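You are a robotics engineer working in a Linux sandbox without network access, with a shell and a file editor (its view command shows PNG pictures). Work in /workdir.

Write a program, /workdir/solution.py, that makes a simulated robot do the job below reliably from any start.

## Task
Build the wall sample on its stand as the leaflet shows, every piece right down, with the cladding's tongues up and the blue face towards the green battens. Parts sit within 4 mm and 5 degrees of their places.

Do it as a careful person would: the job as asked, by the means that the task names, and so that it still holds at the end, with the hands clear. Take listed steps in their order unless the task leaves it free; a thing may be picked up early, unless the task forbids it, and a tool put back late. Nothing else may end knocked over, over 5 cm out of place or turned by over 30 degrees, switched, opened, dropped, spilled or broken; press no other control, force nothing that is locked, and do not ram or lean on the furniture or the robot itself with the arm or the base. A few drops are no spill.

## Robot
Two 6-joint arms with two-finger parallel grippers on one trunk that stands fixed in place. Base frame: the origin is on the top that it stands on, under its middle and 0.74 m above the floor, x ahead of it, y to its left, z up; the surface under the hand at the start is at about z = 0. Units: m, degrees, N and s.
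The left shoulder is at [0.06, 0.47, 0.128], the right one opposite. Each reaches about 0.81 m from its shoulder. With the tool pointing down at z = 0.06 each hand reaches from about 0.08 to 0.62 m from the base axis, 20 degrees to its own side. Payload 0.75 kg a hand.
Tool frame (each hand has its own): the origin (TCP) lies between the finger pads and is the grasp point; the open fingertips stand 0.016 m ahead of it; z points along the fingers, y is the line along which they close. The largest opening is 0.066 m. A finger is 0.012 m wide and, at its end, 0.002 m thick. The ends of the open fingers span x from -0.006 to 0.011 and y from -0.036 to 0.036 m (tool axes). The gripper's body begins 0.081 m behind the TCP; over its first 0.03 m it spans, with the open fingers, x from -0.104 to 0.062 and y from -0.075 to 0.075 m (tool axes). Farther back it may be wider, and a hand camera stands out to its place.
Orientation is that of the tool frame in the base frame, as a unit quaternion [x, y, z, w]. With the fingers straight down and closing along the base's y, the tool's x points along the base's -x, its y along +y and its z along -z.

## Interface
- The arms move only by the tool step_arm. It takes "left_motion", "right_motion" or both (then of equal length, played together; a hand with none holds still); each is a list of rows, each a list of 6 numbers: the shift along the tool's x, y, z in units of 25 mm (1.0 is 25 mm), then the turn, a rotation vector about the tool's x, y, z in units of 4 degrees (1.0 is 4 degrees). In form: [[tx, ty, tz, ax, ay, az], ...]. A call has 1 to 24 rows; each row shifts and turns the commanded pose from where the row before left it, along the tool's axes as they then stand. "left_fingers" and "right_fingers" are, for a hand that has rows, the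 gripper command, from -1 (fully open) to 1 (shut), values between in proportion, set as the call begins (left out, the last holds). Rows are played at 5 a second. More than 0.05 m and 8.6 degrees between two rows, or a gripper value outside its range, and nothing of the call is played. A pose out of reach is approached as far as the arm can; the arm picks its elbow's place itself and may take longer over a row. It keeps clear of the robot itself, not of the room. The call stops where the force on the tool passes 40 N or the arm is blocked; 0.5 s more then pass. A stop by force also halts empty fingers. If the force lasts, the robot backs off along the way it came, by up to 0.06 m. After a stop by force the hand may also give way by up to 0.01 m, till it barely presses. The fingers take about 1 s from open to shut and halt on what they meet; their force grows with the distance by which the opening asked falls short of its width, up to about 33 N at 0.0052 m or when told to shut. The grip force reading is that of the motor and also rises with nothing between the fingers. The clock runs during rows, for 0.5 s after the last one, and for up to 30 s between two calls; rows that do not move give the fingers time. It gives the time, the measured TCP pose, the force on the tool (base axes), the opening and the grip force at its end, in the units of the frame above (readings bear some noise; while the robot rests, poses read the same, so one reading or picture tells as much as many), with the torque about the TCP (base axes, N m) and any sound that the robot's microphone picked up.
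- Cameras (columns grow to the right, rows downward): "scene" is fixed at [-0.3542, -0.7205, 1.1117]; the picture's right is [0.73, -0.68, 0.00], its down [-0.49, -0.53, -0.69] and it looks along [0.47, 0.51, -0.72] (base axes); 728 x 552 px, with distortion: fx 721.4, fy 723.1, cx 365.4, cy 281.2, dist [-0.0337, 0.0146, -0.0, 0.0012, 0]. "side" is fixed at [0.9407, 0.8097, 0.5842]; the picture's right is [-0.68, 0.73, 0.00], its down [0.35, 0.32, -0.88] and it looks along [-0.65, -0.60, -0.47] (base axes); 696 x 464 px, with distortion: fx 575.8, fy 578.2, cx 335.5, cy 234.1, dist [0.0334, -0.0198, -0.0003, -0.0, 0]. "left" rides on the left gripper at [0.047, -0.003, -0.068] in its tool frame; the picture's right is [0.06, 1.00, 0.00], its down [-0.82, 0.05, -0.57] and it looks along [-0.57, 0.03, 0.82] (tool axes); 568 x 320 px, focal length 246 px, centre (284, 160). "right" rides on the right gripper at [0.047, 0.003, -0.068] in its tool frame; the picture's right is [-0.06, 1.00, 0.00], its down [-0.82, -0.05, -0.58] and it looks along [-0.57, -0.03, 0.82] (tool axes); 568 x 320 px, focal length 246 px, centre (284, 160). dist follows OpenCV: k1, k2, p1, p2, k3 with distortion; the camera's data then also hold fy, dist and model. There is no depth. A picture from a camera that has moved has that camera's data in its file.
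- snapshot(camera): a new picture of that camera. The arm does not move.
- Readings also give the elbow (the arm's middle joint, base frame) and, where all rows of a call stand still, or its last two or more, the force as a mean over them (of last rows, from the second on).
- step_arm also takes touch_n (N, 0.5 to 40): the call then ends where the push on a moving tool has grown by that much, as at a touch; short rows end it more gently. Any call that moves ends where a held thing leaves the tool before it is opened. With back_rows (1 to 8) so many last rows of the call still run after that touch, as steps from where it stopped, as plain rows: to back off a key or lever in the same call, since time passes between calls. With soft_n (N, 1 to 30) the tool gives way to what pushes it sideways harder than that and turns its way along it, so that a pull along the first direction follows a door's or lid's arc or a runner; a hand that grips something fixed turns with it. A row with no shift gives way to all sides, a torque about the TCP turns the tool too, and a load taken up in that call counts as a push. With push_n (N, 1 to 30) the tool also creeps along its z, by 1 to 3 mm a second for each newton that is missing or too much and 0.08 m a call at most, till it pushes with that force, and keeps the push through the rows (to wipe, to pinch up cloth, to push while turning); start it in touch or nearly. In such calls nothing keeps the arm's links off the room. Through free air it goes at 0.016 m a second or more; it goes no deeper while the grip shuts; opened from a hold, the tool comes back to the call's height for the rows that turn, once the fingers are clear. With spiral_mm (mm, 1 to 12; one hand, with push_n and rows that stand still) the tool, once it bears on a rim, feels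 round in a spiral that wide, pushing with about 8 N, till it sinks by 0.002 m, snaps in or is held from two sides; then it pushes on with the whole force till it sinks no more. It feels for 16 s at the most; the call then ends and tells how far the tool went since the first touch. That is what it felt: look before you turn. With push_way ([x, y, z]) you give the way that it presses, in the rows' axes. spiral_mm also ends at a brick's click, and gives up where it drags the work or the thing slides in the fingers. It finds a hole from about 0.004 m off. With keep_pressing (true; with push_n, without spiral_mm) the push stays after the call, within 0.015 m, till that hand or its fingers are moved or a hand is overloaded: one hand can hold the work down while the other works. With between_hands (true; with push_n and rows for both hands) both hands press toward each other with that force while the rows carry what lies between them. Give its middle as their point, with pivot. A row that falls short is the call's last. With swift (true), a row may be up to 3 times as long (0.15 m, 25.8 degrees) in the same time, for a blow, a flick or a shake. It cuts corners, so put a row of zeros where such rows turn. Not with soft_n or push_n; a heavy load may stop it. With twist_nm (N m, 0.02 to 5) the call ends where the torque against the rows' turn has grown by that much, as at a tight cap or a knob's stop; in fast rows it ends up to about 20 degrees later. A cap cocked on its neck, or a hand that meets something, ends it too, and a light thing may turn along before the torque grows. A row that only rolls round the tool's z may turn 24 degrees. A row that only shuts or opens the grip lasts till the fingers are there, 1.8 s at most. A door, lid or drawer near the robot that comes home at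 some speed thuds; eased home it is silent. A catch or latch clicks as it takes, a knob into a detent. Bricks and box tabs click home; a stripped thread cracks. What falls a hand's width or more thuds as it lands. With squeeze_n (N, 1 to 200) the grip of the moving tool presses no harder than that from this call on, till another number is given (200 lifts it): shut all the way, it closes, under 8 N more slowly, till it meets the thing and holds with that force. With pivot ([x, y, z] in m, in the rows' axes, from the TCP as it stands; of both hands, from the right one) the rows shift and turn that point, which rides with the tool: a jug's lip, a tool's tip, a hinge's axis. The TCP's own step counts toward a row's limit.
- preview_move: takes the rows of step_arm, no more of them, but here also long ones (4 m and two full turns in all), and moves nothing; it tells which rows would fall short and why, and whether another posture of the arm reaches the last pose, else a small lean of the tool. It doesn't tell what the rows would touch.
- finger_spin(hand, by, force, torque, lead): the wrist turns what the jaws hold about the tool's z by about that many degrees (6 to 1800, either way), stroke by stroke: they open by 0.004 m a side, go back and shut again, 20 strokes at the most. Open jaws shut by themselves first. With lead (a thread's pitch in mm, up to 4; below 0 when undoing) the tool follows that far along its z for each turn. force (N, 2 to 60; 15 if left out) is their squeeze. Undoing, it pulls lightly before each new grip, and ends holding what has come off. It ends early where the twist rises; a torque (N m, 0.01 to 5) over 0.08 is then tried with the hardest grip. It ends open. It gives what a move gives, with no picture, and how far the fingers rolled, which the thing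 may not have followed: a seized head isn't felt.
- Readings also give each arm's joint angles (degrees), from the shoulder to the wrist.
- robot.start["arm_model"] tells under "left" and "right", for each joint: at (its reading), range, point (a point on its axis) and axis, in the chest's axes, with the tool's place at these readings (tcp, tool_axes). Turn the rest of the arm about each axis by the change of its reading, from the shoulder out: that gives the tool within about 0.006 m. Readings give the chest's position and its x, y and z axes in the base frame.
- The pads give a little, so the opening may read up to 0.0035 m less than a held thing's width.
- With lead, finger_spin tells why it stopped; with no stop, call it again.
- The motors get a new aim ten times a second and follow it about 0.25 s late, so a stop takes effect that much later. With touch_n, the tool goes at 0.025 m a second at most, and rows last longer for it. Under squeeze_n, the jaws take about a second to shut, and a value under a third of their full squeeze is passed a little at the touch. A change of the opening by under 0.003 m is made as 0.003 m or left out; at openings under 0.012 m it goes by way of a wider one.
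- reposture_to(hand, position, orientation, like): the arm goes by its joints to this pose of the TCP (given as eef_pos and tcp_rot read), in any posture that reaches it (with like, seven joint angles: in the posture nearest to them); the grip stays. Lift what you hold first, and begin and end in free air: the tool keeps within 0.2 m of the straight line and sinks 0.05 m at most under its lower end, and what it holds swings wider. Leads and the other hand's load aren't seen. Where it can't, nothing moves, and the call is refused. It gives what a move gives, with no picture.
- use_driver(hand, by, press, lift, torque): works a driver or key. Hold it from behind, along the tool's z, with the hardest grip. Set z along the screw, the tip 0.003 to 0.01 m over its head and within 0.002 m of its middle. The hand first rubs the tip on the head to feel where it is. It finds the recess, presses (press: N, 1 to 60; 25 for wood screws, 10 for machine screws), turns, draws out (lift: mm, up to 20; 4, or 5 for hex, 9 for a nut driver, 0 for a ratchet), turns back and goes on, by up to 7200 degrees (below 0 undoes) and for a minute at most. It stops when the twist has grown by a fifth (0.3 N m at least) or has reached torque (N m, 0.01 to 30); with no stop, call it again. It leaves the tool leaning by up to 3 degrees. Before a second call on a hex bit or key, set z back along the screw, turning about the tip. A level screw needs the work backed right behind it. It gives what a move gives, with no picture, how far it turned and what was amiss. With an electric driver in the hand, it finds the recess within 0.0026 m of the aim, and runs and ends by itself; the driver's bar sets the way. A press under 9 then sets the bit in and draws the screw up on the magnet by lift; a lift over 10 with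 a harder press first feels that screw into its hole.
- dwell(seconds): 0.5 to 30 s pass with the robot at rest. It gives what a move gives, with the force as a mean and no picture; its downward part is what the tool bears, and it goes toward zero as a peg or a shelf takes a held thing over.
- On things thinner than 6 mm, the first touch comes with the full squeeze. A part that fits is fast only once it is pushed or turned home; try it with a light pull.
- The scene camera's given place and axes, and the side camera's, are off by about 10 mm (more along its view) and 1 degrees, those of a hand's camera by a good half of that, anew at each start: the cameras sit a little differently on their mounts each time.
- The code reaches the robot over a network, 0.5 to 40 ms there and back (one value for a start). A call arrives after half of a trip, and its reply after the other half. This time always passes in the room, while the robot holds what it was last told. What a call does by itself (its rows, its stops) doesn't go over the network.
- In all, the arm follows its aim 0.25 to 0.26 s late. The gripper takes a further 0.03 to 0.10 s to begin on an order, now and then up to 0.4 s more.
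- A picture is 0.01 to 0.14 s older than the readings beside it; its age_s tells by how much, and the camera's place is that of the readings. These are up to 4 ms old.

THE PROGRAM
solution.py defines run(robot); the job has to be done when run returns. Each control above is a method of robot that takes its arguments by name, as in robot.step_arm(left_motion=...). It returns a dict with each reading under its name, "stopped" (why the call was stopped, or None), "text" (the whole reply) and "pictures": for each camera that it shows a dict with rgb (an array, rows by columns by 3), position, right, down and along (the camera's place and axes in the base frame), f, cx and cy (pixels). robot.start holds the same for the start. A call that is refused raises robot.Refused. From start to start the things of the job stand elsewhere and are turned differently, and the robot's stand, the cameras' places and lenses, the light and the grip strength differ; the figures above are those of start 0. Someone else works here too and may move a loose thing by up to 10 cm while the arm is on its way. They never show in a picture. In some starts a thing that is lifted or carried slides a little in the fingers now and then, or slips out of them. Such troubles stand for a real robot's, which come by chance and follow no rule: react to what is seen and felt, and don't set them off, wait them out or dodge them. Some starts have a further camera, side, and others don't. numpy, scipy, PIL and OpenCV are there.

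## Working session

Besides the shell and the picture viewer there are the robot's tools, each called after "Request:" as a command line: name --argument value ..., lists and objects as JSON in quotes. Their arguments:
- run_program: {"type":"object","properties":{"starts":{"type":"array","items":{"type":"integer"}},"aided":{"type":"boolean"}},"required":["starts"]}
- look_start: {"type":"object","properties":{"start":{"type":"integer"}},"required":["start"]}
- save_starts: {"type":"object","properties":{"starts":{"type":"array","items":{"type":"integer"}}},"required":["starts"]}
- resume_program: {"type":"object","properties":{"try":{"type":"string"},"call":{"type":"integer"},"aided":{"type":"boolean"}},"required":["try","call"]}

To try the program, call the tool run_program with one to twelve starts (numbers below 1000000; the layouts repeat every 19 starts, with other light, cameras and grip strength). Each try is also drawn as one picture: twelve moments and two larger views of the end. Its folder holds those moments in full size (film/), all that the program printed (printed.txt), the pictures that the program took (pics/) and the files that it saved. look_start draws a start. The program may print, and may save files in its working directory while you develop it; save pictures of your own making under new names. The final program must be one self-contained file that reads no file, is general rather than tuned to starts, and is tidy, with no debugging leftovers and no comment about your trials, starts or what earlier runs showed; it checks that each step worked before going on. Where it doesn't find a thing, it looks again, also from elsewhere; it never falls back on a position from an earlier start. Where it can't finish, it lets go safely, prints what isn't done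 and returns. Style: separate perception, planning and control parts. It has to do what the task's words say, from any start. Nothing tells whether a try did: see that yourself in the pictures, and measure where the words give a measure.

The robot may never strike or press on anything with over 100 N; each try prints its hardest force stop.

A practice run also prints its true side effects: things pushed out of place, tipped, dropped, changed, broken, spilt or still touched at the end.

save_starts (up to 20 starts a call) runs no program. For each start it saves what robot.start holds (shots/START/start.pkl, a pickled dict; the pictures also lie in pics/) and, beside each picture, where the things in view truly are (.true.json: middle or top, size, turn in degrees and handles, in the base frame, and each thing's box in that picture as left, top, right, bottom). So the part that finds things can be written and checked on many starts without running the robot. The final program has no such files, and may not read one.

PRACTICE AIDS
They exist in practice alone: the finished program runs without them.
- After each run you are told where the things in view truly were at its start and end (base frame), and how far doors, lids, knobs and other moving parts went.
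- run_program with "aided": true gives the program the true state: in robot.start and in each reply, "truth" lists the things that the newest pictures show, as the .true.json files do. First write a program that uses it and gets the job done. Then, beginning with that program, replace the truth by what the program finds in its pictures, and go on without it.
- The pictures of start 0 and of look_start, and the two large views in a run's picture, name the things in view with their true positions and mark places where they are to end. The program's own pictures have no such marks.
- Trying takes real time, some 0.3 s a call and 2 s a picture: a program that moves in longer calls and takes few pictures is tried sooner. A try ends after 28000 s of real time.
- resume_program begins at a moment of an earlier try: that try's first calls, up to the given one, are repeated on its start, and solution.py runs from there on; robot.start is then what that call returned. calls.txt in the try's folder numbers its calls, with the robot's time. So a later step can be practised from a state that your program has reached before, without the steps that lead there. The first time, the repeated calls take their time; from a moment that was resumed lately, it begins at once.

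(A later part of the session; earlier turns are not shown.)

Request:
run_program --starts '[202,204,206,207,208,210,213,215]' --aided true

```text
start 202: the program ran to its end; ended at 864 s after 407 calls; force stops 0; side effects: none; picture: runs/032_start202/film.png
truly, at the start (base frame, m): sample stand middle [0.251, 0.161, 0.079], turned -94.0 degrees; plasterboard piece middle [0.285, 0.37, 0.066], turned -90.0 degrees; strand board piece middle [0.285, 0.42, 0.085], turned -90.0 degrees; fibre board piece middle [0.285, 0.31, 0.092], turned -90.0 degrees; treated batten middle [0.22, 0.583, 0.079], turned -37.0 degrees; tenoned stud middle [0.479, -0.057, 0.074], turned 63.0 degrees; treated batten middle [0.47, 0.486, 0.079], turned -21.0 degrees; tenoned stud middle [0.406, -0.168, 0.074], turned -89.0 degrees; insulation block middle [0.31, -0.251, 0.06], turned 60.0 degrees; top plate middle [0.148, -0.208, 0.015], turned -108.0 degrees; cladding board middle [0.433, 0.094, 0.023], turned 32.0 degrees; cladding board middle [0.502, -0.254, 0.023], turned -170.0 degrees; cladding board middle [0.256, -0.054, 0.023], turned -9.0 degrees
truly, at the end (base frame, m): sample stand middle [0.251, 0.16, 0.079], turned -94.0 degrees; plasterboard piece middle [0.285, 0.399, 0.069], turned -90.0 degrees; strand board piece middle [0.285, 0.44, 0.085], turned -90.0 degrees; fibre board piece middle [0.25, 0.141, 0.098], turned -94.0 degrees; treated batten middle [0.22, 0.583, 0.079], turned -37.0 degrees; tenoned stud middle [0.479, -0.057, 0.074], turned 63.0 degrees; treated batten middle [0.47, 0.486, 0.079], turned -21.0 degrees; tenoned stud middle [0.406, -0.168, 0.074], turned -89.0 degrees; insulation block middle [0.31, -0.251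, 0.06], turned 60.0 degrees; top plate middle [0.148, -0.208, 0.015], turned -108.0 degrees; cladding board middle [0.433, 0.094, 0.023], turned 32.0 degrees; cladding board middle [0.502, -0.254, 0.023], turned -170.0 degrees; cladding board middle [0.256, -0.054, 0.023], turned -9.0 degrees
75 DROP plasterboard 88 -18 -4
79 Trying the plasterboard again: dropped on purpose.
226 RESULT plasterboard FAILED the plasterboard was not found
232 Trying the strand board again: it is not where it was.
252 LIES strand board [284. 436.  86.] [-0.14, 0.0, 0.99] Move (array([0., 0.]), array([  0.,   0., 150.]), 1)
252 RESULT strand board stands
265 DROP fibre board 75 -11 0
269 Trying the fibre board again: dropped on purpose.
293 LIES fibre board [262. 297. 110.] [-0.0, -0.0, 1.0] Move (array([0., 0.]), array([  0.,   0., 150.]), 2)
310 Trying the fibre board again: the left arm stopped: stopped in row 6 (left hand): the held thing left the tool; the commanded pose is now the measured one.
335 LIES fibre board [267. 295. 110.] [-0.0, 0.0, 1.0] Move (array([0., 0.]), array([  0.,   0., 150.]), 5)
405 RESULT fibre board fitted
405 The wall sample is built.
calls 407 real 1684 cpu 326 t 863.8 rss 421

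start 204: the program ran to its end; ended at 784 s after 358 calls; force stops 0; side effects: none; picture: runs/032_start204/film.png
truly, at the start (base frame, m): sample stand middle [0.189, 0.074, 0.079], turned -4.0 degrees; plasterboard piece middle [0.285, 0.27, 0.066], turned -90.0 degrees; strand board piece middle [0.285, 0.33, 0.085], turned -90.0 degrees; fibre board piece middle [0.285, 0.21, 0.092], turned -90.0 degrees; treated batten middle [0.007, 0.339, 0.079], turned 120.0 degrees; tenoned stud middle [0.362, -0.043, 0.074], turned -171.0 degrees; treated batten middle [0.33, 0.395, 0.085], turned -90.0 degrees; tenoned stud middle [0.506, -0.365, 0.074], turned -99.0 degrees; insulation block middle [0.465, -0.175, 0.06], turned 1.0 degrees; top plate middle [0.29, -0.461, 0.015], turned -129.0 degrees; cladding board middle [0.234, -0.121, 0.023], turned -72.0 degrees; cladding board middle [0.322, -0.286, 0.023], turned -167.0 degrees; cladding board middle [0.025, -0.207, 0.023], turned 5.0 degrees; leaflet middle [0.641, 0.089, 0.133], turned -88.0 degrees
truly, at the end (base frame, m): sample stand middle [0.189, 0.074, 0.079], turned -4.0 degrees; plasterboard piece middle [0.446, 0.45, 0.06], turned -166.0 degrees; strand board piece middle [0.125, 0.078, 0.091], turned 176.0 degrees; fibre board piece middle [0.43, 0.063, 0.086], turned 70.0 degrees; treated batten middle [0.007, 0.339, 0.079], turned 120.0 degrees; tenoned stud middle [0.362, -0.043, 0.074], turned -171.0 degrees; treated batten middle [0.33, 0.395, 0.085], turned -90.0 degrees; tenoned stud middle [0.506, -0.365, 0.074], turned -99.0 degrees; insulation block middle [0.465, -0.175, 0.06], turned 1.0 degrees; top plate middle [0.29, -0.461, 0.015], turned -129.0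 degrees; cladding board middle [0.234, -0.121, 0.023], turned -72.0 degrees; cladding board middle [0.322, -0.286, 0.023], turned -167.0 degrees; cladding board middle [0.025, -0.207, 0.023], turned 5.0 degrees
74 DROP plasterboard 106 -14 -5
78 Trying the plasterboard again: dropped on purpose.
102 LIES plasterboard [288. 305.  71.] [0.53, 0.0, 0.85] NoneType 
125 LIES plasterboard [288. 304.  71.] [0.53, 0.01, 0.85] NoneType 
138 DROP fibre board 78 -11 -4
142 Trying the plasterboard again: dropped on purpose.
166 LIES plasterboard [288. 304.  70.] [0.53, 0.0, 0.85] NoneType 
189 LIES plasterboard [288. 304.  71.] [0.53, 0.01, 0.85] NoneType 
220 LIES plasterboard [288. 304.  70.] [0.53, 0.0, 0.85] Pinch (array([ 0., 44.]), array([  0., -72.,  60.]), 40)
252 LIES plasterboard [445. 459.  60.] [0.0, 0.0, 1.0] Move (array([0., 0.]), array([  0.,  18., 106.]), 7)
252 RESULT plasterboard stands
265 DROP strand board 58 12 2
269 Trying the strand board again: dropped on purpose.
293 LIES strand board [296. 348. 103.] [-0.0, -0.0, 1.0] Move (array([0., 0.]), array([  0.,   0., 150.]), 6)
356 RESULT strand board fitted
356 LIES fibre board [436.  71.  86.] [-0.0, -0.0, 1.0] Move (array([0., 0.]), array([  0.,   0., 150.]), 1)
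356 RESULT fibre board stands
356 The wall sample is built.
calls 358 real 1439 cpu 235 t 783.7 rss 332

start 206: the program ran to its end; ended at 1280 s after 561 calls; force stops 1, the hardest at 44 N; side effects: none; picture: runs/032_start206/film.png
truly, at the start (base frame, m): sample stand middle [0.196, -0.022, 0.079], turned -76.0 degrees; plasterboard piece middle [0.285, 0.22, 0.066], turned -90.0 degrees; strand board piece middle [0.285, 0.28, 0.085], turned -90.0 degrees; fibre board piece middle [0.285, 0.16, 0.092], turned -90.0 degrees; treated batten middle [0.175, 0.327, 0.079], turned 4.0 degrees; tenoned stud middle [0.105, -0.272, 0.074], turned 51.0 degrees; treated batten middle [0.42, 0.33, 0.079], turned -19.0 degrees; tenoned stud middle [0.473, -0.072, 0.074], turned 9.0 degrees; insulation block middle [0.304, -0.319, 0.06], turned -82.0 degrees; top plate middle [0.279, -0.455, 0.015], turned 147.0 degrees; cladding board middle [0.249, -0.195, 0.023], turned -97.0 degrees; cladding board middle [0.24, -0.251, 0.023], turned -96.0 degrees; cladding board middle [0.411, -0.271, 0.023], turned -167.0 degrees; leaflet middle [0.651, -0.159, 0.133], turned -91.0 degrees
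truly, at the end (base frame, m): sample stand middle [0.196, -0.022, 0.079], turned -76.0 degrees; plasterboard piece middle [0.3, 0.184, 0.035], turned -74.0 degrees; strand board piece middle [0.151, 0.168, 0.032], turned -20.0 degrees; fibre board piece middle [0.388, 0.037, 0.011], turned -11.0 degrees; treated batten middle [0.463, 0.16, 0.079], turned 94.0 degrees; tenoned stud middle [0.105, -0.272, 0.074], turned 51.0 degrees; treated batten middle [0.368, 0.04, 0.035], turned 35.0 degrees; tenoned stud middle [0.485, -0.076, 0.074], turned 4.0 degrees; insulation block middle [0.304, -0.319, 0.06], turned -82.0 degrees; top plate middle [0.279, -0.455, 0.015], turned 147.0 degrees; cladding board middle [0.249, -0.195, 0.023], turned -97.0 degrees; cladding board middle [0.24, -0.251, 0.023], turned -96.0 degrees; cladding board middle [0.411, -0.271, 0.023], turned -167.0 degrees
80 DROP plasterboard 107 12 3
84 Trying the plasterboard again: dropped on purpose.
107 LIES plasterboard [284. 184.  82.] [0.42, -0.01, 0.91] NoneType 
129 LIES plasterboard [283. 184.  82.] [0.42, -0.02, 0.91] NoneType 
140 DROP fibre board 74 13 -1
144 Trying the plasterboard again: dropped on purpose.
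166 LIES plasterboard [284. 184.  81.] [0.42, -0.01, 0.91] NoneType 
188 LIES plasterboard [284. 170.  48.] [0.93, -0.0, 0.37] NoneType 
203 DROP strand board 104 -18 -1
207 Trying the plasterboard again: dropped on purpose.
232 LIES plasterboard [296. 174.  41.] [0.97, 0.01, 0.23] NoneType 
315 LIES plasterboard [300. 183.  37.] [1.0, 0.0, 0.09] NoneType 
347 RESULT plasterboard FAILED the plasterboard could not be fitted
347 LIES strand board [150. 168.  32.] [0.95, 0.3, -0.03] NoneType 
493 LIES strand board [151. 167.  32.] [0.95, 0.31, -0.03] NoneType 
521 Trying the strand board again: the left arm stopped: stopped in row 3 (left hand): the force on the tool passed its limit at 44 N (the readings are from after the stop); the commanded pose is now the measured one.
534 LIES strand board [151. 167.  32.] [0.95, 0.31, -0.03] NoneType 
555 LIES strand board [151. 167.  32.] [0.95, 0.31, -0.03] NoneType 
561 WATCHDOG
calls 561 real 2161 cpu 427 t 1280.4 rss 426

start 207: the program ran to its end; ended at 1293 s after 561 calls; force stops 0; side effects: none; picture: runs/032_start207/film.png
truly, at the start (base frame, m): sample stand middle [0.328, 0.149, 0.079], turned -157.0 degrees; plasterboard piece middle [0.285, 0.37, 0.066], turned -90.0 degrees; strand board piece middle [0.285, 0.42, 0.085], turned -90.0 degrees; fibre board piece middle [0.285, 0.31, 0.092], turned -90.0 degrees; treated batten middle [0.307, 0.624, 0.079], turned 68.0 degrees; tenoned stud middle [0.375, -0.063, 0.074], turned 83.0 degrees; treated batten middle [0.485, 0.522, 0.079], turned 19.0 degrees; tenoned stud middle [0.086, -0.168, 0.074], turned 111.0 degrees; insulation block middle [0.371, -0.275, 0.06], turned -47.0 degrees; top plate middle [0.192, -0.293, 0.015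], turned 135.0 degrees; cladding board middle [0.501, -0.153, 0.023], turned 180.0 degrees; cladding board middle [0.154, -0.077, 0.023], turned -68.0 degrees; cladding board middle [0.341, -0.163, 0.023], turned -72.0 degrees; leaflet middle [0.648, 0.089, 0.133], turned -86.0 degrees
truly, at the end (base frame, m): sample stand middle [0.328, 0.149, 0.079], turned -157.0 degrees; plasterboard piece middle [0.285, 0.342, 0.07], turned -90.0 degrees; strand board piece middle [0.282, 0.38, 0.079], turned -93.0 degrees; fibre board piece middle [0.285, 0.298, 0.093], turned -90.0 degrees; treated batten middle [0.307, 0.624, 0.079], turned 68.0 degrees; tenoned stud middle [0.375, -0.063, 0.074], turned 83.0 degrees; treated batten middle [0.485, 0.522, 0.079], turned 19.0 degrees; tenoned stud middle [0.086, -0.168, 0.074], turned 111.0 degrees; insulation block middle [0.371, -0.275, 0.06], turned -47.0 degrees; top plate middle [0.192, -0.293, 0.015], turned 135.0 degrees; cladding board middle [0.501, -0.153, 0.023], turned 180.0 degrees; cladding board middle [0.154, -0.077, 0.023], turned -68.0 degrees; cladding board middle [0.341, -0.163, 0.023], turned -72.0 degrees
79 DROP plasterboard 76 16 1
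83 Trying the plasterboard again: dropped on purpose.
104 LIES plasterboard [290. 382.  86.] [0.0, -0.0, 1.0] NoneType 
121 LIES plasterboard [290. 382.  86.] [0.0, 0.0, 1.0] NoneType 
132 DROP strand board 99 -16 0
136 Trying the plasterboard again: dropped on purpose.
283 LIES plasterboard [282. 371.  85.] [-0.03, 0.0, 1.0] Move (array([0., 0.]), array([  0.,   0., 106.]), 1)
290 Trying the plasterboard again: it is not where it was.
368 LIES plasterboard [309. 337.  68.] [0.47, 0.02, 0.88] NoneType 
449 LIES plasterboard [316. 326.  62.] [0.3, 0.01, 0.96] NoneType 
461 DROP fibre board 81 12 -4
462 Trying the plasterboard again: the left arm stopped: stopped in row 6 (left hand): the held thing left the tool; the commanded pose is now the measured one.
488 LIES plasterboard [316. 326.  62.] [0.28, 0.01, 0.96] NoneType 
488 RESULT plasterboard FAILED the plasterboard could not be fitted
561 WATCHDOG
calls 561 real 2254 cpu 526 t 1293.5 rss 426

start 208: the program ran to its end; ended at 837 s after 372 calls; force stops 0; side effects: none; picture: runs/032_start208/film.png
truly, at the start (base frame, m): sample stand middle [0.214, -0.058, 0.079], turned -7.0 degrees; plasterboard piece middle [0.285, 0.17, 0.066], turned -90.0 degrees; strand board piece middle [0.285, 0.23, 0.085], turned -90.0 degrees; fibre board piece middle [0.285, 0.11, 0.092], turned -90.0 degrees; treated batten middle [0.108, 0.323, 0.079], turned -104.0 degrees; tenoned stud middle [0.255, -0.23, 0.074], turned 90.0 degrees; treated batten middle [0.46, 0.286, 0.079], turned -119.0 degrees; tenoned stud middle [0.235, -0.409, 0.074], turned -176.0 degrees; insulation block middle [0.334, -0.421, 0.06], turned 112.0 degrees; top plate middle [0.23, -0.59, 0.015], turned -29.0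 degrees; cladding board middle [0.479, -0.295, 0.023], turned -8.0 degrees; cladding board middle [0.416, -0.005, 0.023], turned 177.0 degrees; cladding board middle [0.357, -0.332, 0.023], turned 78.0 degrees
truly, at the end (base frame, m): sample stand middle [0.232, -0.032, 0.079], turned 4.0 degrees; plasterboard piece middle [0.283, 0.164, 0.03], turned 88.0 degrees; strand board piece middle [0.449, 0.469, 0.079], turned 22.0 degrees; fibre board piece middle [0.267, 0.495, 0.086], turned -17.0 degrees; treated batten middle [0.108, 0.323, 0.079], turned -104.0 degrees; tenoned stud middle [0.255, -0.23, 0.074], turned 90.0 degrees; treated batten middle [0.566, 0.247, 0.013], turned 87.0 degrees; tenoned stud middle [0.235, -0.409, 0.074], turned -176.0 degrees; insulation block middle [0.334, -0.421, 0.06], turned 112.0 degrees; top plate middle [0.23, -0.59, 0.015], turned -29.0 degrees; cladding board middle [0.479, -0.295, 0.023], turned -8.0 degrees; cladding board middle [0.37, -0.032, 0.023], turned 178.0 degrees; cladding board middle [0.357, -0.332, 0.023], turned 78.0 degrees
75 DROP plasterboard 102 14 -4
79 Trying the plasterboard again: dropped on purpose.
101 LIES plasterboard [281. 170.  55.] [0.9, -0.04, 0.44] NoneType 
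121 LIES plasterboard [281. 169.  56.] [0.89, -0.04, 0.45] NoneType 
135 DROP fibre board 103 -18 -3
139 Trying the plasterboard again: dropped on purpose.
163 LIES plasterboard [278. 167.  56.] [0.9, -0.05, 0.44] NoneType 
183 LIES plasterboard [281. 163.  32.] [1.0, 0.02, -0.02] NoneType 
209 LIES plasterboard [281. 163.  32.] [1.0, 0.02, -0.02] NoneType 
231 LIES plasterboard [281. 164.  31.] [1.0, -0.02, 0.01] NoneType 
256 RESULT plasterboard FAILED the plasterboard could not be fitted
269 DROP strand board 103 -17 -2
273 Trying the strand board again: dropped on purpose.
296 LIES strand board [371. 316.  32.] [1.0, -0.01, -0.0] Pinch (array([ 0., 34.]), array([ 0., -0.,  4.]), 25)
323 LIES strand board [446. 469.  79.] [0.0, 0.0, -1.0] Move (array([0., 0.]), array([  0.,   0., 150.]), 7)
323 RESULT strand board stands
323 LIES fibre board [284.  54. 107.] [-0.48, 0.02, 0.88] Pinch (array([ 0., 34.]), array([  0.,   0., 158.]), 18)
338 Trying the fibre board again: the stand is not where it was.
371 LIES fibre board [263. 495.  86.] [0.0, 0.0, 1.0] Move (array([0., 0.]), array([  0.,   0., 150.]), 3)
371 RESULT fibre board stands
371 The wall sample is built.
calls 372 real 1549 cpu 269 t 837.2 rss 356

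start 210: the program ran to its end; ended at 580 s after 270 calls; force stops 0; side effects: none; picture: runs/032_start210/film.png
truly, at the start (base frame, m): sample stand middle [0.208, -0.045, 0.079], turned 87.0 degrees; plasterboard piece middle [0.285, 0.17, 0.066], turned -90.0 degrees; strand board piece middle [0.285, 0.23, 0.085], turned -90.0 degrees; fibre board piece middle [0.285, 0.11, 0.092], turned -90.0 degrees; treated batten middle [0.105, 0.263, 0.019], turned -5.0 degrees; tenoned stud middle [0.388, -0.015, 0.074], turned -126.0 degrees; treated batten middle [0.314, 0.434, 0.079], turned -127.0 degrees; tenoned stud middle [0.448, -0.207, 0.074], turned -57.0 degrees; insulation block middle [0.484, -0.487, 0.06], turned 119.0 degrees; top plate middle [0.331, -0.417, 0.015], turned 171.0 degrees; cladding board middle [0.141, -0.233, 0.023], turned 88.0 degrees; cladding board middle [0.32, -0.229, 0.023], turned -107.0 degrees; cladding board middle [0.215, -0.467, 0.023], turned 177.0 degrees; leaflet middle [0.641, -0.088, 0.133], turned -89.0 degrees
truly, at the end (base frame, m): sample stand middle [0.208, -0.045, 0.079], turned 87.0 degrees; plasterboard piece middle [0.482, 0.081, 0.06], turned 169.0 degrees; strand board piece middle [0.349, -0.133, 0.079], turned -175.0 degrees; fibre board piece middle [0.516, -0.365, 0.086], turned -140.0 degrees; treated batten middle [0.105, 0.263, 0.019], turned -5.0 degrees; tenoned stud middle [0.388, -0.015, 0.074], turned -126.0 degrees; treated batten middle [0.314, 0.434, 0.079], turned -127.0 degrees; tenoned stud middle [0.448, -0.207, 0.074], turned -57.0 degrees; insulation block middle [0.484, -0.487, 0.06], turned 119.0 degrees; top plate middle [0.331, -0.417, 0.015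], turned 171.0 degrees; cladding board middle [0.141, -0.233, 0.023], turned 88.0 degrees; cladding board middle [0.32, -0.229, 0.023], turned -107.0 degrees; cladding board middle [0.215, -0.467, 0.023], turned 177.0 degrees
74 DROP plasterboard 97 18 -1
78 Trying the plasterboard again: dropped on purpose.
100 LIES plasterboard [280. 189.  84.] [0.0, -0.0, 1.0] Move (array([0., 0.]), array([  0.,   0., 113.]), 25)
130 LIES plasterboard [480.  80.  60.] [-0.0, 0.0, 1.0] Move (array([0., 0.]), array([  0.,   0., 106.]), 5)
130 RESULT plasterboard stands
144 DROP strand board 53 17 4
148 Trying the strand board again: dropped on purpose.
170 LIES strand board [280. 243. 103.] [-0.0, 0.0, 1.0] Move (array([0., 0.]), array([  0.,   0., 150.]), 20)
203 LIES strand board [ 347. -134.   79.] [0.0, -0.0, 1.0] Move (array([0., 0.]), array([  0.,   0., 135.]), 1)
203 RESULT strand board stands
215 DROP fibre board 91 15 4
219 Trying the fibre board again: dropped on purpose.
241 LIES fibre board [281.  78. 100.] [-0.44, -0.07, 0.89] Pinch (array([0., 0.]), array([  0., -20., 168.]), 22)
269 LIES fibre board [ 517. -367.   86.] [-0.0, -0.0, 1.0] Move (array([0., 0.]), array([  0.,   0., 150.]), 4)
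269 RESULT fibre board stands
269 The wall sample is built.
calls 270 real 1176 cpu 193 t 580.0 rss 337

start 213: the program ran to its end; ended at 755 s after 387 calls; force stops 0; side effects: none; picture: runs/032_start213/film.png
truly, at the start (base frame, m): sample stand middle [0.233, -0.078, 0.079], turned -105.0 degrees; plasterboard piece middle [0.285, 0.17, 0.066], turned -90.0 degrees; strand board piece middle [0.285, 0.23, 0.085], turned -90.0 degrees; fibre board piece middle [0.285, 0.11, 0.092], turned -90.0 degrees; treated batten middle [0.24, 0.295, 0.085], turned -90.0 degrees; tenoned stud middle [0.492, -0.184, 0.074], turned -62.0 degrees; treated batten middle [0.508, 0.227, 0.079], turned 56.0 degrees; tenoned stud middle [0.507, -0.349, 0.074], turned -66.0 degrees; insulation block middle [0.124, -0.274, 0.06], turned -116.0 degrees; top plate middle [0.219, -0.528, 0.015], turned -10.0 degrees; cladding board middle [0.349, -0.279, 0.023], turned -82.0 degrees; cladding board middle [0.348, -0.456, 0.023], turned -16.0 degrees; cladding board middle [0.322, -0.338, 0.023], turned -92.0 degrees; leaflet middle [0.662, -0.063, 0.133], turned -91.0 degrees
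truly, at the end (base frame, m): sample stand middle [0.234, -0.078, 0.079], turned -105.0 degrees; plasterboard piece middle [0.255, 0.002, 0.072], turned -105.0 degrees; strand board piece middle [0.25, -0.016, 0.091], turned -105.0 degrees; fibre board piece middle [0.286, 0.11, 0.092], turned -90.0 degrees; treated batten middle [0.24, 0.295, 0.085], turned -90.0 degrees; tenoned stud middle [0.492, -0.184, 0.074], turned -62.0 degrees; treated batten middle [0.508, 0.227, 0.079], turned 56.0 degrees; tenoned stud middle [0.507, -0.349, 0.074], turned -66.0 degrees; insulation block middle [0.124, -0.274, 0.06], turned -116.0 degrees; top plate middle [0.219, -0.528, 0.015], turned -10.0 degrees; cladding board middle [0.349, -0.279, 0.023], turned -82.0 degrees; cladding board middle [0.348, -0.456, 0.023], turned -16.0 degrees; cladding board middle [0.322, -0.338, 0.023], turned -92.0 degrees
78 DROP plasterboard 101 -10 0
82 Trying the plasterboard again: dropped on purpose.
105 LIES plasterboard [287. 182.  85.] [0.0, -0.01, 1.0] Move (array([0., 0.]), array([ 0.,  0., 98.]), 4)
169 RESULT plasterboard fitted
186 DROP strand board 84 13 -4
190 Trying the strand board again: dropped on purpose.
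213 LIES strand board [285. 249. 105.] [-0.04, 0.01, 1.0] Move (array([0., 0.]), array([  0.,  18., 143.]), 7)
218 Trying the strand board again: it is not where it was.
238 LIES strand board [285. 277. 100.] [-0.33, -0.0, 0.95] Move (array([0., 0.]), array([  0.,  18., 143.]), 8)
341 RESULT strand board fitted
357 DROP fibre board 53 16 5
361 Trying the fibre board again: dropped on purpose.
386 LIES fibre board [286. 110.  92.] [-0.0, 0.0, 1.0] Move (array([0., 0.]), array([  0.,   0., 150.]), 17)
386 RESULT fibre board stands
386 The wall sample is built.
calls 387 real 1409 cpu 237 t 754.8 rss 337

start 215: the program ran to its end; ended at 1061 s after 516 calls; force stops 0; side effects: none; picture: runs/032_start215/film.png
truly, at the start (base frame, m): sample stand middle [0.197, 0.149, 0.079], turned 92.0 degrees; plasterboard piece middle [0.285, 0.37, 0.066], turned -90.0 degrees; strand board piece middle [0.285, 0.42, 0.085], turned -90.0 degrees; fibre board piece middle [0.285, 0.31, 0.092], turned -90.0 degrees; treated batten middle [0.243, 0.554, 0.079], turned -137.0 degrees; tenoned stud middle [0.539, -0.15, 0.074], turned 137.0 degrees; treated batten middle [0.427, 0.575, 0.079], turned 62.0 degrees; tenoned stud middle [0.432, -0.202, 0.074], turned 173.0 degrees; insulation block middle [0.175, -0.369, 0.06], turned 28.0 degrees; top plate middle [0.306, -0.175, 0.015], turned 17.0 degrees; cladding board middle [0.167, -0.032, 0.023], turned -99.0 degrees; cladding board middle [0.192, -0.199, 0.023], turned 161.0 degrees; cladding board middle [0.463, 0.113, 0.023], turned 155.0 degrees
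truly, at the end (base frame, m): sample stand middle [0.197, 0.149, 0.079], turned 92.0 degrees; plasterboard piece middle [0.29, 0.385, 0.084], turned -90.0 degrees; strand board piece middle [0.199, 0.084, 0.091], turned 92.0 degrees; fibre board piece middle [0.196, 0.169, 0.098], turned 92.0 degrees; treated batten middle [0.243, 0.554, 0.079], turned -137.0 degrees; tenoned stud middle [0.539, -0.15, 0.074], turned 137.0 degrees; treated batten middle [0.427, 0.575, 0.079], turned 62.0 degrees; tenoned stud middle [0.432, -0.202, 0.074], turned 173.0 degrees; insulation block middle [0.175, -0.369, 0.06], turned 28.0 degrees; top plate middle [0.306, -0.175, 0.015], turned 17.0 degrees; cladding board middle [0.167, -0.032, 0.023], turned -99.0 degrees; cladding board middle [0.192, -0.199, 0.023], turned 161.0 degrees; cladding board middle [0.463, 0.113, 0.023], turned 155.0 degrees
76 DROP plasterboard 108 17 1
80 Trying the plasterboard again: dropped on purpose.
101 LIES plasterboard [284. 389.  86.] [-0.0, -0.0, 1.0] NoneType 
119 LIES plasterboard [283. 389.  85.] [-0.0, -0.0, 1.0] NoneType 
131 DROP fibre board 76 15 -5
135 Trying the plasterboard again: dropped on purpose.
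157 LIES plasterboard [283. 389.  85.] [-0.0, 0.0, 1.0] NoneType 
304 RESULT plasterboard FAILED the plasterboard was not found
333 DROP strand board 96 10 -4
337 Trying the strand board again: dropped on purpose.
357 LIES strand board [316. 461. 102.] [-0.0, 0.0, 1.0] Move (array([0., 0.]), array([  0.,   0., 135.]), 1)
434 RESULT strand board fitted
434 LIES fibre board [275. 342. 110.] [0.0, -0.0, 1.0] Move (array([0., 0.]), array([  0.,   0., 150.]), 1)
513 RESULT fibre board fitted
513 The wall sample is built.
calls 516 real 1997 cpu 423 t 1061.5 rss 420
```

```bash
cd /workdir; ls; ls src tmp | head -100; diff -r src tmp/src_028 | wc -l; cp -r src tmp/src_032 2>/dev/null; wc -l src/*
```

```text
build.py
dev
pics
runs
shots
solution.py
src
start0
tmp
src:
10_geometry.py
20_things.py
30_belief.py
35_edges.py
40_search.py
45_scene.py
50_plan.py
55_route.py
57_view.py
60_control.py
65_skills.py
70_job.py

tmp:
a.png
armfit.py
armfit2.py
armfit3.py
b.png
b1.py
ba.pkl
ba.py
bev.py
bev2.py
bj.py
c1.py
c2.py
c3.py
c4.py
c5.py
c6.py
c7.npy
c7.py
cal0.pkl
cal1.pkl
cal10.pkl
cal11.pkl
cal12.pkl
cal13.pkl
cal14.pkl
cal15.pkl
cal16.pkl
cal17.pkl
cal18.pkl
cal2.pkl
cal3.pkl
cal4.pkl
cal5.pkl
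cal6.pkl
cal8.pkl
cal9.pkl
cal_truth.py
cams_005_start13.pkl
cams_005_start8.pkl
chk.py
colan.py
colstat.py
coltrain.py
d46.py
d49.py
dims.py
e1.py
e2.py
e3.py
e30.py
e31.py
e32.py
e33.py
e34.py
e35.py
e4.py
e40.py
e41.py
e42.py
e43.py
e44.py
e5.py
e6.py
e7.py
e8.py
ed.py
end024a.png
end024b.png
end025.png
end028a.png
end028b.png
end028c.png
end029.png
ent.py
f0.py
f1.py
f2.py
f3.py
f4.py
f5.py
fing.py
fit1.py
fric.npy
fric.py
149
   263 src/10_geometry.py
   176 src/20_things.py
   145 src/30_belief.py
   211 src/35_edges.py
   117 src/40_search.py
   254 src/45_scene.py
   428 src/50_plan.py
   116 src/55_route.py
    60 src/57_view.py
   138 src/60_control.py
   282 src/65_skills.py
   199 src/70_job.py
  2389 total
```

```bash
cd /workdir; diff -ru tmp/src_028 src
```

```text
diff -ru tmp/src_028/10_geometry.py src/10_geometry.py
--- tmp/src_028/10_geometry.py	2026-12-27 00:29:06.890531059 +0000
+++ src/10_geometry.py	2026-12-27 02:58:38.320452412 +0000
@@ -185,6 +185,7 @@
 ELBOW = np.array([0.06, 0, 0.3])
 FOREARM, WRIST_TO_TCP = 0.3, 0.2
 FULL_OPENING = 0.066
+PADS_UPRIGHT = 0.55  # the closing axis rises by no more than this while the pads count as upright
 JOINT_RANGE = np.array([[-62, 76], [-85, 68], [22, 156], [-150, 150], [15, 121], [-166, 166]]) * DEG
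 FOLD, MOST_FOLD = np.array([0, 0, 1, 0, 0.19, 0]), 160.5 * DEG  # elbow and wrist together bring the hand to the shoulder
 
@@ -237,9 +238,9 @@
 
 
 def backed_off(tools, distances):
-    """Tool poses (..., distances, 4, 4) moved as nearly upward as the plane of the pads allows."""
+    """Tool poses (..., distances, 4, 4) moved as nearly upward as the plane of the pads allows, or backward where that lies flat."""
     closing = tools[..., :3, 1]
-    up = [0, 0, 1] - closing * closing[..., 2:]
+    up = [0, 0, 1] - closing * closing[..., 2:] - 12 * np.maximum(np.abs(closing[..., 2:]) - PADS_UPRIGHT, 0) * tools[..., :3, 2]
     return shift((up / np.maximum(norm(up)[..., None], 0.1))[..., None, :] * np.c_[distances]) @ tools[..., None, :, :]
 
 
diff -ru tmp/src_028/20_things.py src/20_things.py
--- tmp/src_028/20_things.py	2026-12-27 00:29:06.890181934 +0000
+++ src/20_things.py	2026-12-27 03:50:41.030525209 +0000
@@ -101,6 +101,12 @@
             tipped = shift(self.centre(pose)) @ pose_of(np.r_[0, 0, 0, across * angle * DEG]) @ shift(-self.centre(pose)) @ pose
             yield raised(lift * MM - self.boxes.at(tipped).bottom()) @ tipped
 
+    def fallen(self):
+        """Like rests, for a sheet that has fallen and now stands, leans or lies on something."""
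+        stances = ((0, 24), (16, 24), (28, 6), (32, 24), (42, 3), (50, 24), (62, 3), (65, 24), (78, 3), (78, 20), (90, 28))
+        return [raised(ground * MM) @ self.laid(turn(Y, side * lean * DEG) @ edge)
+                for edge in (UPRIGHT, ON_SIDE[0]) for side in (-1, 1)[:len(set(self.colours))] for lean, ground in stances]
+
     def levelled(self, pose):
         """The nearest pose in which the thing lies flat on the table, and the angle by which it differs."""
         up = pose[2, :3]
diff -ru tmp/src_028/45_scene.py src/45_scene.py
--- tmp/src_028/45_scene.py	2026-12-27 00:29:06.890488551 +0000
+++ src/45_scene.py	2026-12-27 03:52:52.666874085 +0000
@@ -176,8 +176,7 @@
                          for pose, sigma, handicap in self.proposals(kind, volume, thorough)]
                 for merit, pose, _, kind in sorted(found, key=lambda match: match[2] - match[0]):
                     needed = 0.15 if kind in FIXTURES else 0.3 if thorough else 0.42
-                    clear = kind.boxes.at(pose).gap(self.things(*self.all_of(RACK))) > -0.006
-                    if kind in self.missing and merit > needed and clear:
+                    if kind in self.missing and merit > needed and self.has_room(kind, pose):
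                         self.add(kind, *self.settled(kind, pose, views))
         for view in views:
             self.observe(view, [body for body in self.bodies if body not in before])
@@ -201,6 +200,22 @@
         places = [slot @ stance for slot in RACK_SLOTS for stance in stances] if kind in SHEETS else RACK_POCKETS if kind is BATTEN else []
         for rack in self.all_of(RACK):
             yield from ((rack.pose() @ place, spread([2, 2, 0.5], 1), 0) for place in places)
+        if kind in SHEETS and any(body.kind is kind for body in self.lost):
+            yield from ((pose, spread(6, [5, 5, 6]), 0.02) for pose in self.landings(kind, volume))
+
+    def landings(self, kind, volume):
+        """Where a sheet that was lost may have come down: near that spot, or on the rack."""
+        spots = np.array([body.pose()[:2, 3] for body in self.lost + self.bodies if body.kind in (kind, RACK)], np.float32)
+        around = cv2.convexHull((spots[:, None] + 0.2 * CORNERS[:, :2]).reshape(-1, 2).astype(np.float32))
+        peaks = [peak for rest in kind.fallen() for peak in volume.candidates(kind, rest, around, self.rng)]
+        across = shift(np.outer(np.arange(-0.11, 0.111, 0.008), [1, 0, 0]) + [0, 0, RACK.height])
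+        return ([pose for _, pose in sorted(peaks, key=lambda peak: -peak[0])[:70]]
+                + [rack.pose() @ place @ side for rack in self.all_of(RACK) for place in across for side in (UPRIGHT, HALF_TURN)])
+
+    def has_room(self, kind, pose):
+        """Whether a thing can be there. The leaflet's white panels would pass for plasterboard, so that must be clear of it."""
+        leaflets = [leaflet.boxes().grown(0.015) for leaflet in self.all_of(LEAFLET) if kind is PLASTER]
+        return kind.boxes.at(pose).gap(Boxes.join([self.things(*self.all_of(RACK)), *leaflets])) > -0.006
 
     def best_views(self, views, kind, pose):
         things = self.things()
diff -ru tmp/src_028/50_plan.py src/50_plan.py
--- tmp/src_028/50_plan.py	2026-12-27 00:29:06.890509684 +0000
+++ src/50_plan.py	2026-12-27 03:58:10.957579078 +0000
@@ -117,6 +117,21 @@
     return Grasps(*map(np.array, zip(*rows)))
 
 
+@cache
+def rim_grasps(kind):
+    """Holds all round a sheet: the grasps, the same ones pitched about the sheet's rim, their pitches and their openings."""
+    thickness, halves = kind.grips[0][1] * MM, np.array([kind.boxes.halves[0, Y], kind.height / 2])
+    face, edge, along, depth, tilt, flip, pitch = (values.ravel() for values in np.meshgrid(
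+        range(2), range(4), np.linspace(-0.8, 0.8, 7), (0.004, 0.014), range(-45, 46, 15), (0, 180), (0, 12, 24, 34, 44, 53)))
+    rim = (shift(kind.middle) @ turn(Z, face * np.pi) @ turn(X, edge * np.pi / 2)
+           @ shift(np.c_[np.full(len(edge), -thickness / 2), along * halves[edge % 2], halves[1 - edge % 2]]))
+    tools = shift([thickness / 2, 0, 0]) @ raised(-depth) @ CLOSING[X] @ turn(Y, tilt * DEG) @ turn(Z, flip * DEG)
+    gap = thickness / np.cos(pitch * DEG) + (depth + 0.016) * np.tan(pitch * DEG)
+    pitched = rim @ turn(Y, pitch * DEG) @ shift(np.outer(gap - thickness, [0.5, 0, 0])) @ tools
+    grasps = Grasps(rim @ tools, np.full(len(edge), thickness), (pitch / 20) ** 2 + 1.5 * (depth < 0.01) + np.abs(tilt) / 45)
+    return grasps, pitched, pitch * DEG, np.minimum(gap + 0.014, FULL_OPENING)
+
+
 def pick_opening(width, skew=SQUARE[0]):
     return np.minimum(width + 0.016 + 0.027 * norm(skew), FULL_OPENING)
 
@@ -131,7 +146,7 @@
     return level @ turn(Z, skew[0]) @ turn(Y, skew[1]) @ inverse(level) @ tools
 
 
-def posture_costs(arm, ways, spare=DEG):
+def posture_costs(arm, ways, spare=DEG, steepest=PADS_UPRIGHT):
     """How awkward each way (..., steps, 4, 4) of the tool is for the arm; infinite where it is out of reach or failed twice."""
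     q = arm.solve(ways)
     slack = arm.slack(q).min(-1)
@@ -139,13 +154,13 @@
     cost = 2 * np.exp(-np.maximum(slack, 0) / (5 * DEG)) + (lean / (45 * DEG)) ** 2
     troubles = sum(np.exp(-np.square(norm((q - trouble)[..., :5]).min(-1) / (18 * DEG))) for trouble in arm.troubles)
     smooth = np.abs(np.diff(q, axis=-2)).max((-1, -2)) < 35 * DEG
-    feasible = (slack > spare) & smooth & (np.abs(ways[..., 0, 2, 1]) < 0.55) & (lean < 100 * DEG) & (troubles < 1.5)
+    feasible = (slack > spare) & smooth & (np.abs(ways[..., 0, 2, 1]) < steepest) & (lean < 100 * DEG) & (troubles < 1.5)
     return np.where(feasible, cost + 4 * troubles, np.inf)
 
 
-def way_costs(arm, ways, openings, obstacles, least=0.001, spare=DEG):
+def way_costs(arm, ways, openings, obstacles, least=0.001, spare=DEG, steepest=PADS_UPRIGHT):
     """posture_costs for ways (n, steps, 4, 4), raised for tight spots and infinite where the hand would touch."""
-    costs = posture_costs(arm, ways, spare)
+    costs = posture_costs(arm, ways, spare, steepest)
     for opening in np.unique(openings[np.isfinite(costs)]):
         which = np.isfinite(costs) & (openings == opening)
         gaps = clearance(arm, arm.solve(ways[which]).reshape(-1, 6), hand_boxes(opening), obstacles)
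@@ -180,6 +195,24 @@
         return pick_opening(self.width, self.skew)
 
 
+@dataclass
+class Pinch(Move):
+    """Takes a fallen sheet by its rim, with the hand pitched. The lift lets the sheet swing square with the pads."""
+    pitched: np.ndarray = None
+    gape: float = 0
+    lift: np.ndarray = None
+
+    def tool(self):
+        return self.body.pose() @ self.pitched
+
+    def opening(self):
+        return self.gape
+
+
+def is_toppled(body):
+    return body.kind in SHEETS and abs(body.pose()[2, Z]) < 0.9
+
+
 class Planner:
     """Finds which hand takes a part and how, by way of the table where one hold cannot do both ends."""
 
@@ -188,10 +221,19 @@
 
     def next_move(self, place, bodies):
         """The first move of the best plan that brings one of these bodies to the place, or None."""
-        grasps = grasps_of(place.kind)
         ends = self.ends(place, bodies)
         if not any(np.isfinite(costs).any() for costs in ends.values()):
             return None
+        move = None if is_toppled(bodies[0]) else self.plain_move(bodies, ends)
+        if move is not None or place.kind not in SHEETS:
+            return move
+        pinches = list(self.pinches(bodies[0]))
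+        moves = [move for thorough in (False, True) for move in self.regrasps(pinches, ends, thorough)]
+        return min(moves, key=lambda move: move.cost, default=None)
+
+    def plain_move(self, bodies, ends):
+        """The best move with one of the kind's own grasps: square and with room to spare where that can be, or None."""
+        grasps = grasps_of(bodies[0].kind)
         for skews, least in ((SQUARE, 0.001), (SQUARE, -0.005), (SKEWS, 0.001), (np.r_[SKEWS, DOUBLE_SKEWS], -0.003)):
             picks = [pick for body in bodies for arm in ends for pick in self.picks(arm, body, grasps, skews, least)]
             moves = [replace(pick, cost=pick.cost + ends[pick.arm][index]) for pick, index in picks]
@@ -204,10 +246,11 @@
         return None
 
     def clearing_move(self, body):
-        """A move that takes a neighbour of the body out of the hand's way, or None."""
-        neighbours = [other for other in self.scene.on(None) if other.kind in LOOSE_PARTS and other is not body]
-        for other in sorted(neighbours, key=lambda other: float(other.boxes().gap(body.boxes(), 0.15)))[:2]:
-            for move in self.regrasps(self.square_picks(other), {}):
+        """A move that takes a neighbour of the body out of the hand's way, but not one that it leans on, or None."""
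+        movable = [*LOOSE_PARTS, *SHEETS] if body.kind in SHEETS else LOOSE_PARTS
+        gaps = {other: float(other.boxes().gap(body.boxes(), 0.15)) for other in self.scene.on(None) if other.kind in movable and other is not body}
+        for other in sorted((other for other in gaps if gaps[other] > 0.012 or not is_toppled(body)), key=gaps.get)[:2]:
+            for move in self.regrasps(self.square_picks(other) or self.square_picks(other, -0.005), {}):
                 return move
         return None
 
@@ -313,8 +356,29 @@
                     if not skew.any() or held.gap(Boxes.join([others, arm.foot()])) > 0.003:
                         yield Move(costs[index], arm, body, twin, grasps.tools[index], grasps.widths[index], skew), index
 
-    def square_picks(self, body):
-        return [pick for arm in self.scene.arms.values() for pick, _ in self.picks(arm, body, grasps_of(body.kind), SQUARE, 0.001)]
+    def pinches(self, body):
+        """Each way in which an arm can take a fallen sheet and lift it clear of what it rests on."""
+        kind, pose, others = body.kind, body.pose(), self.scene.things(body)
+        grasps, pitched, pitches, openings = rim_grasps(kind)
+        tools, upper_face = pose @ pitched, pose[:3, X] * pose[2, X]
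+        squared = tools @ inverse(grasps.tools)
+        sag = kind.centre(pose) - kind.centre(squared)
+        lifts = shift(2.2 * sag + 0.012 * upper_face + [0, 0, 0.026])
+        held = kind.boxes.at(lifts @ squared)
+        in_slot = body.boxes().gap(others) < -0.014
+        free = np.flatnonzero((np.minimum(held.gap(others), held.bottom()) > 0.005) & (sag @ upper_face > -MM)
+                              & (pitches < (2 * RACK_LEAN if in_slot else np.inf)))
+        inward, outward = backed_off(tools[free], APPROACH), np.stack([(tools + lifts @ tools) / 2, lifts @ tools], 1)[free]
+        for arm in self.scene.arms.values():
+            costs = (way_costs(arm, inward, openings[free], Boxes.join([others, body.boxes()]), steepest=1)
+                     + way_costs(arm, outward, grasps.widths[free], others, steepest=1) / 4
+                     + (grasps.costs + hold_costs(kind, squared, grasps))[free])
+            for cost, i in zip(costs[np.isfinite(costs)], free[np.isfinite(costs)]):
+                yield Pinch(cost, arm, body, UPRIGHT, grasps.tools[i], grasps.widths[i], np.array([0, pitches[i]]),
+                            pitched=pitched[i], gape=openings[i], lift=lifts[i])
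+
+    def square_picks(self, body, least=0.001):
+        return [pick for arm in self.scene.arms.values() for pick, _ in self.picks(arm, body, grasps_of(body.kind), SQUARE, least)]
 
     def spots(self, body, count, span):
         """Random poses in which the body could rest on free table within span of the middle, and how crowded each one is."""
diff -ru tmp/src_028/65_skills.py src/65_skills.py
--- tmp/src_028/65_skills.py	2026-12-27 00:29:06.890567554 +0000
+++ src/65_skills.py	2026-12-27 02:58:38.361453160 +0000
@@ -56,6 +56,8 @@
 
     def take(self, move):
         self.take_hold(move)
+        if isinstance(move, Pinch):
+            self.drives[move.arm].glide(move.lift @ move.arm.pose(), 0.008)
         self.back_off(move.arm)
         self.watch(move.body, move.arm)
 
```

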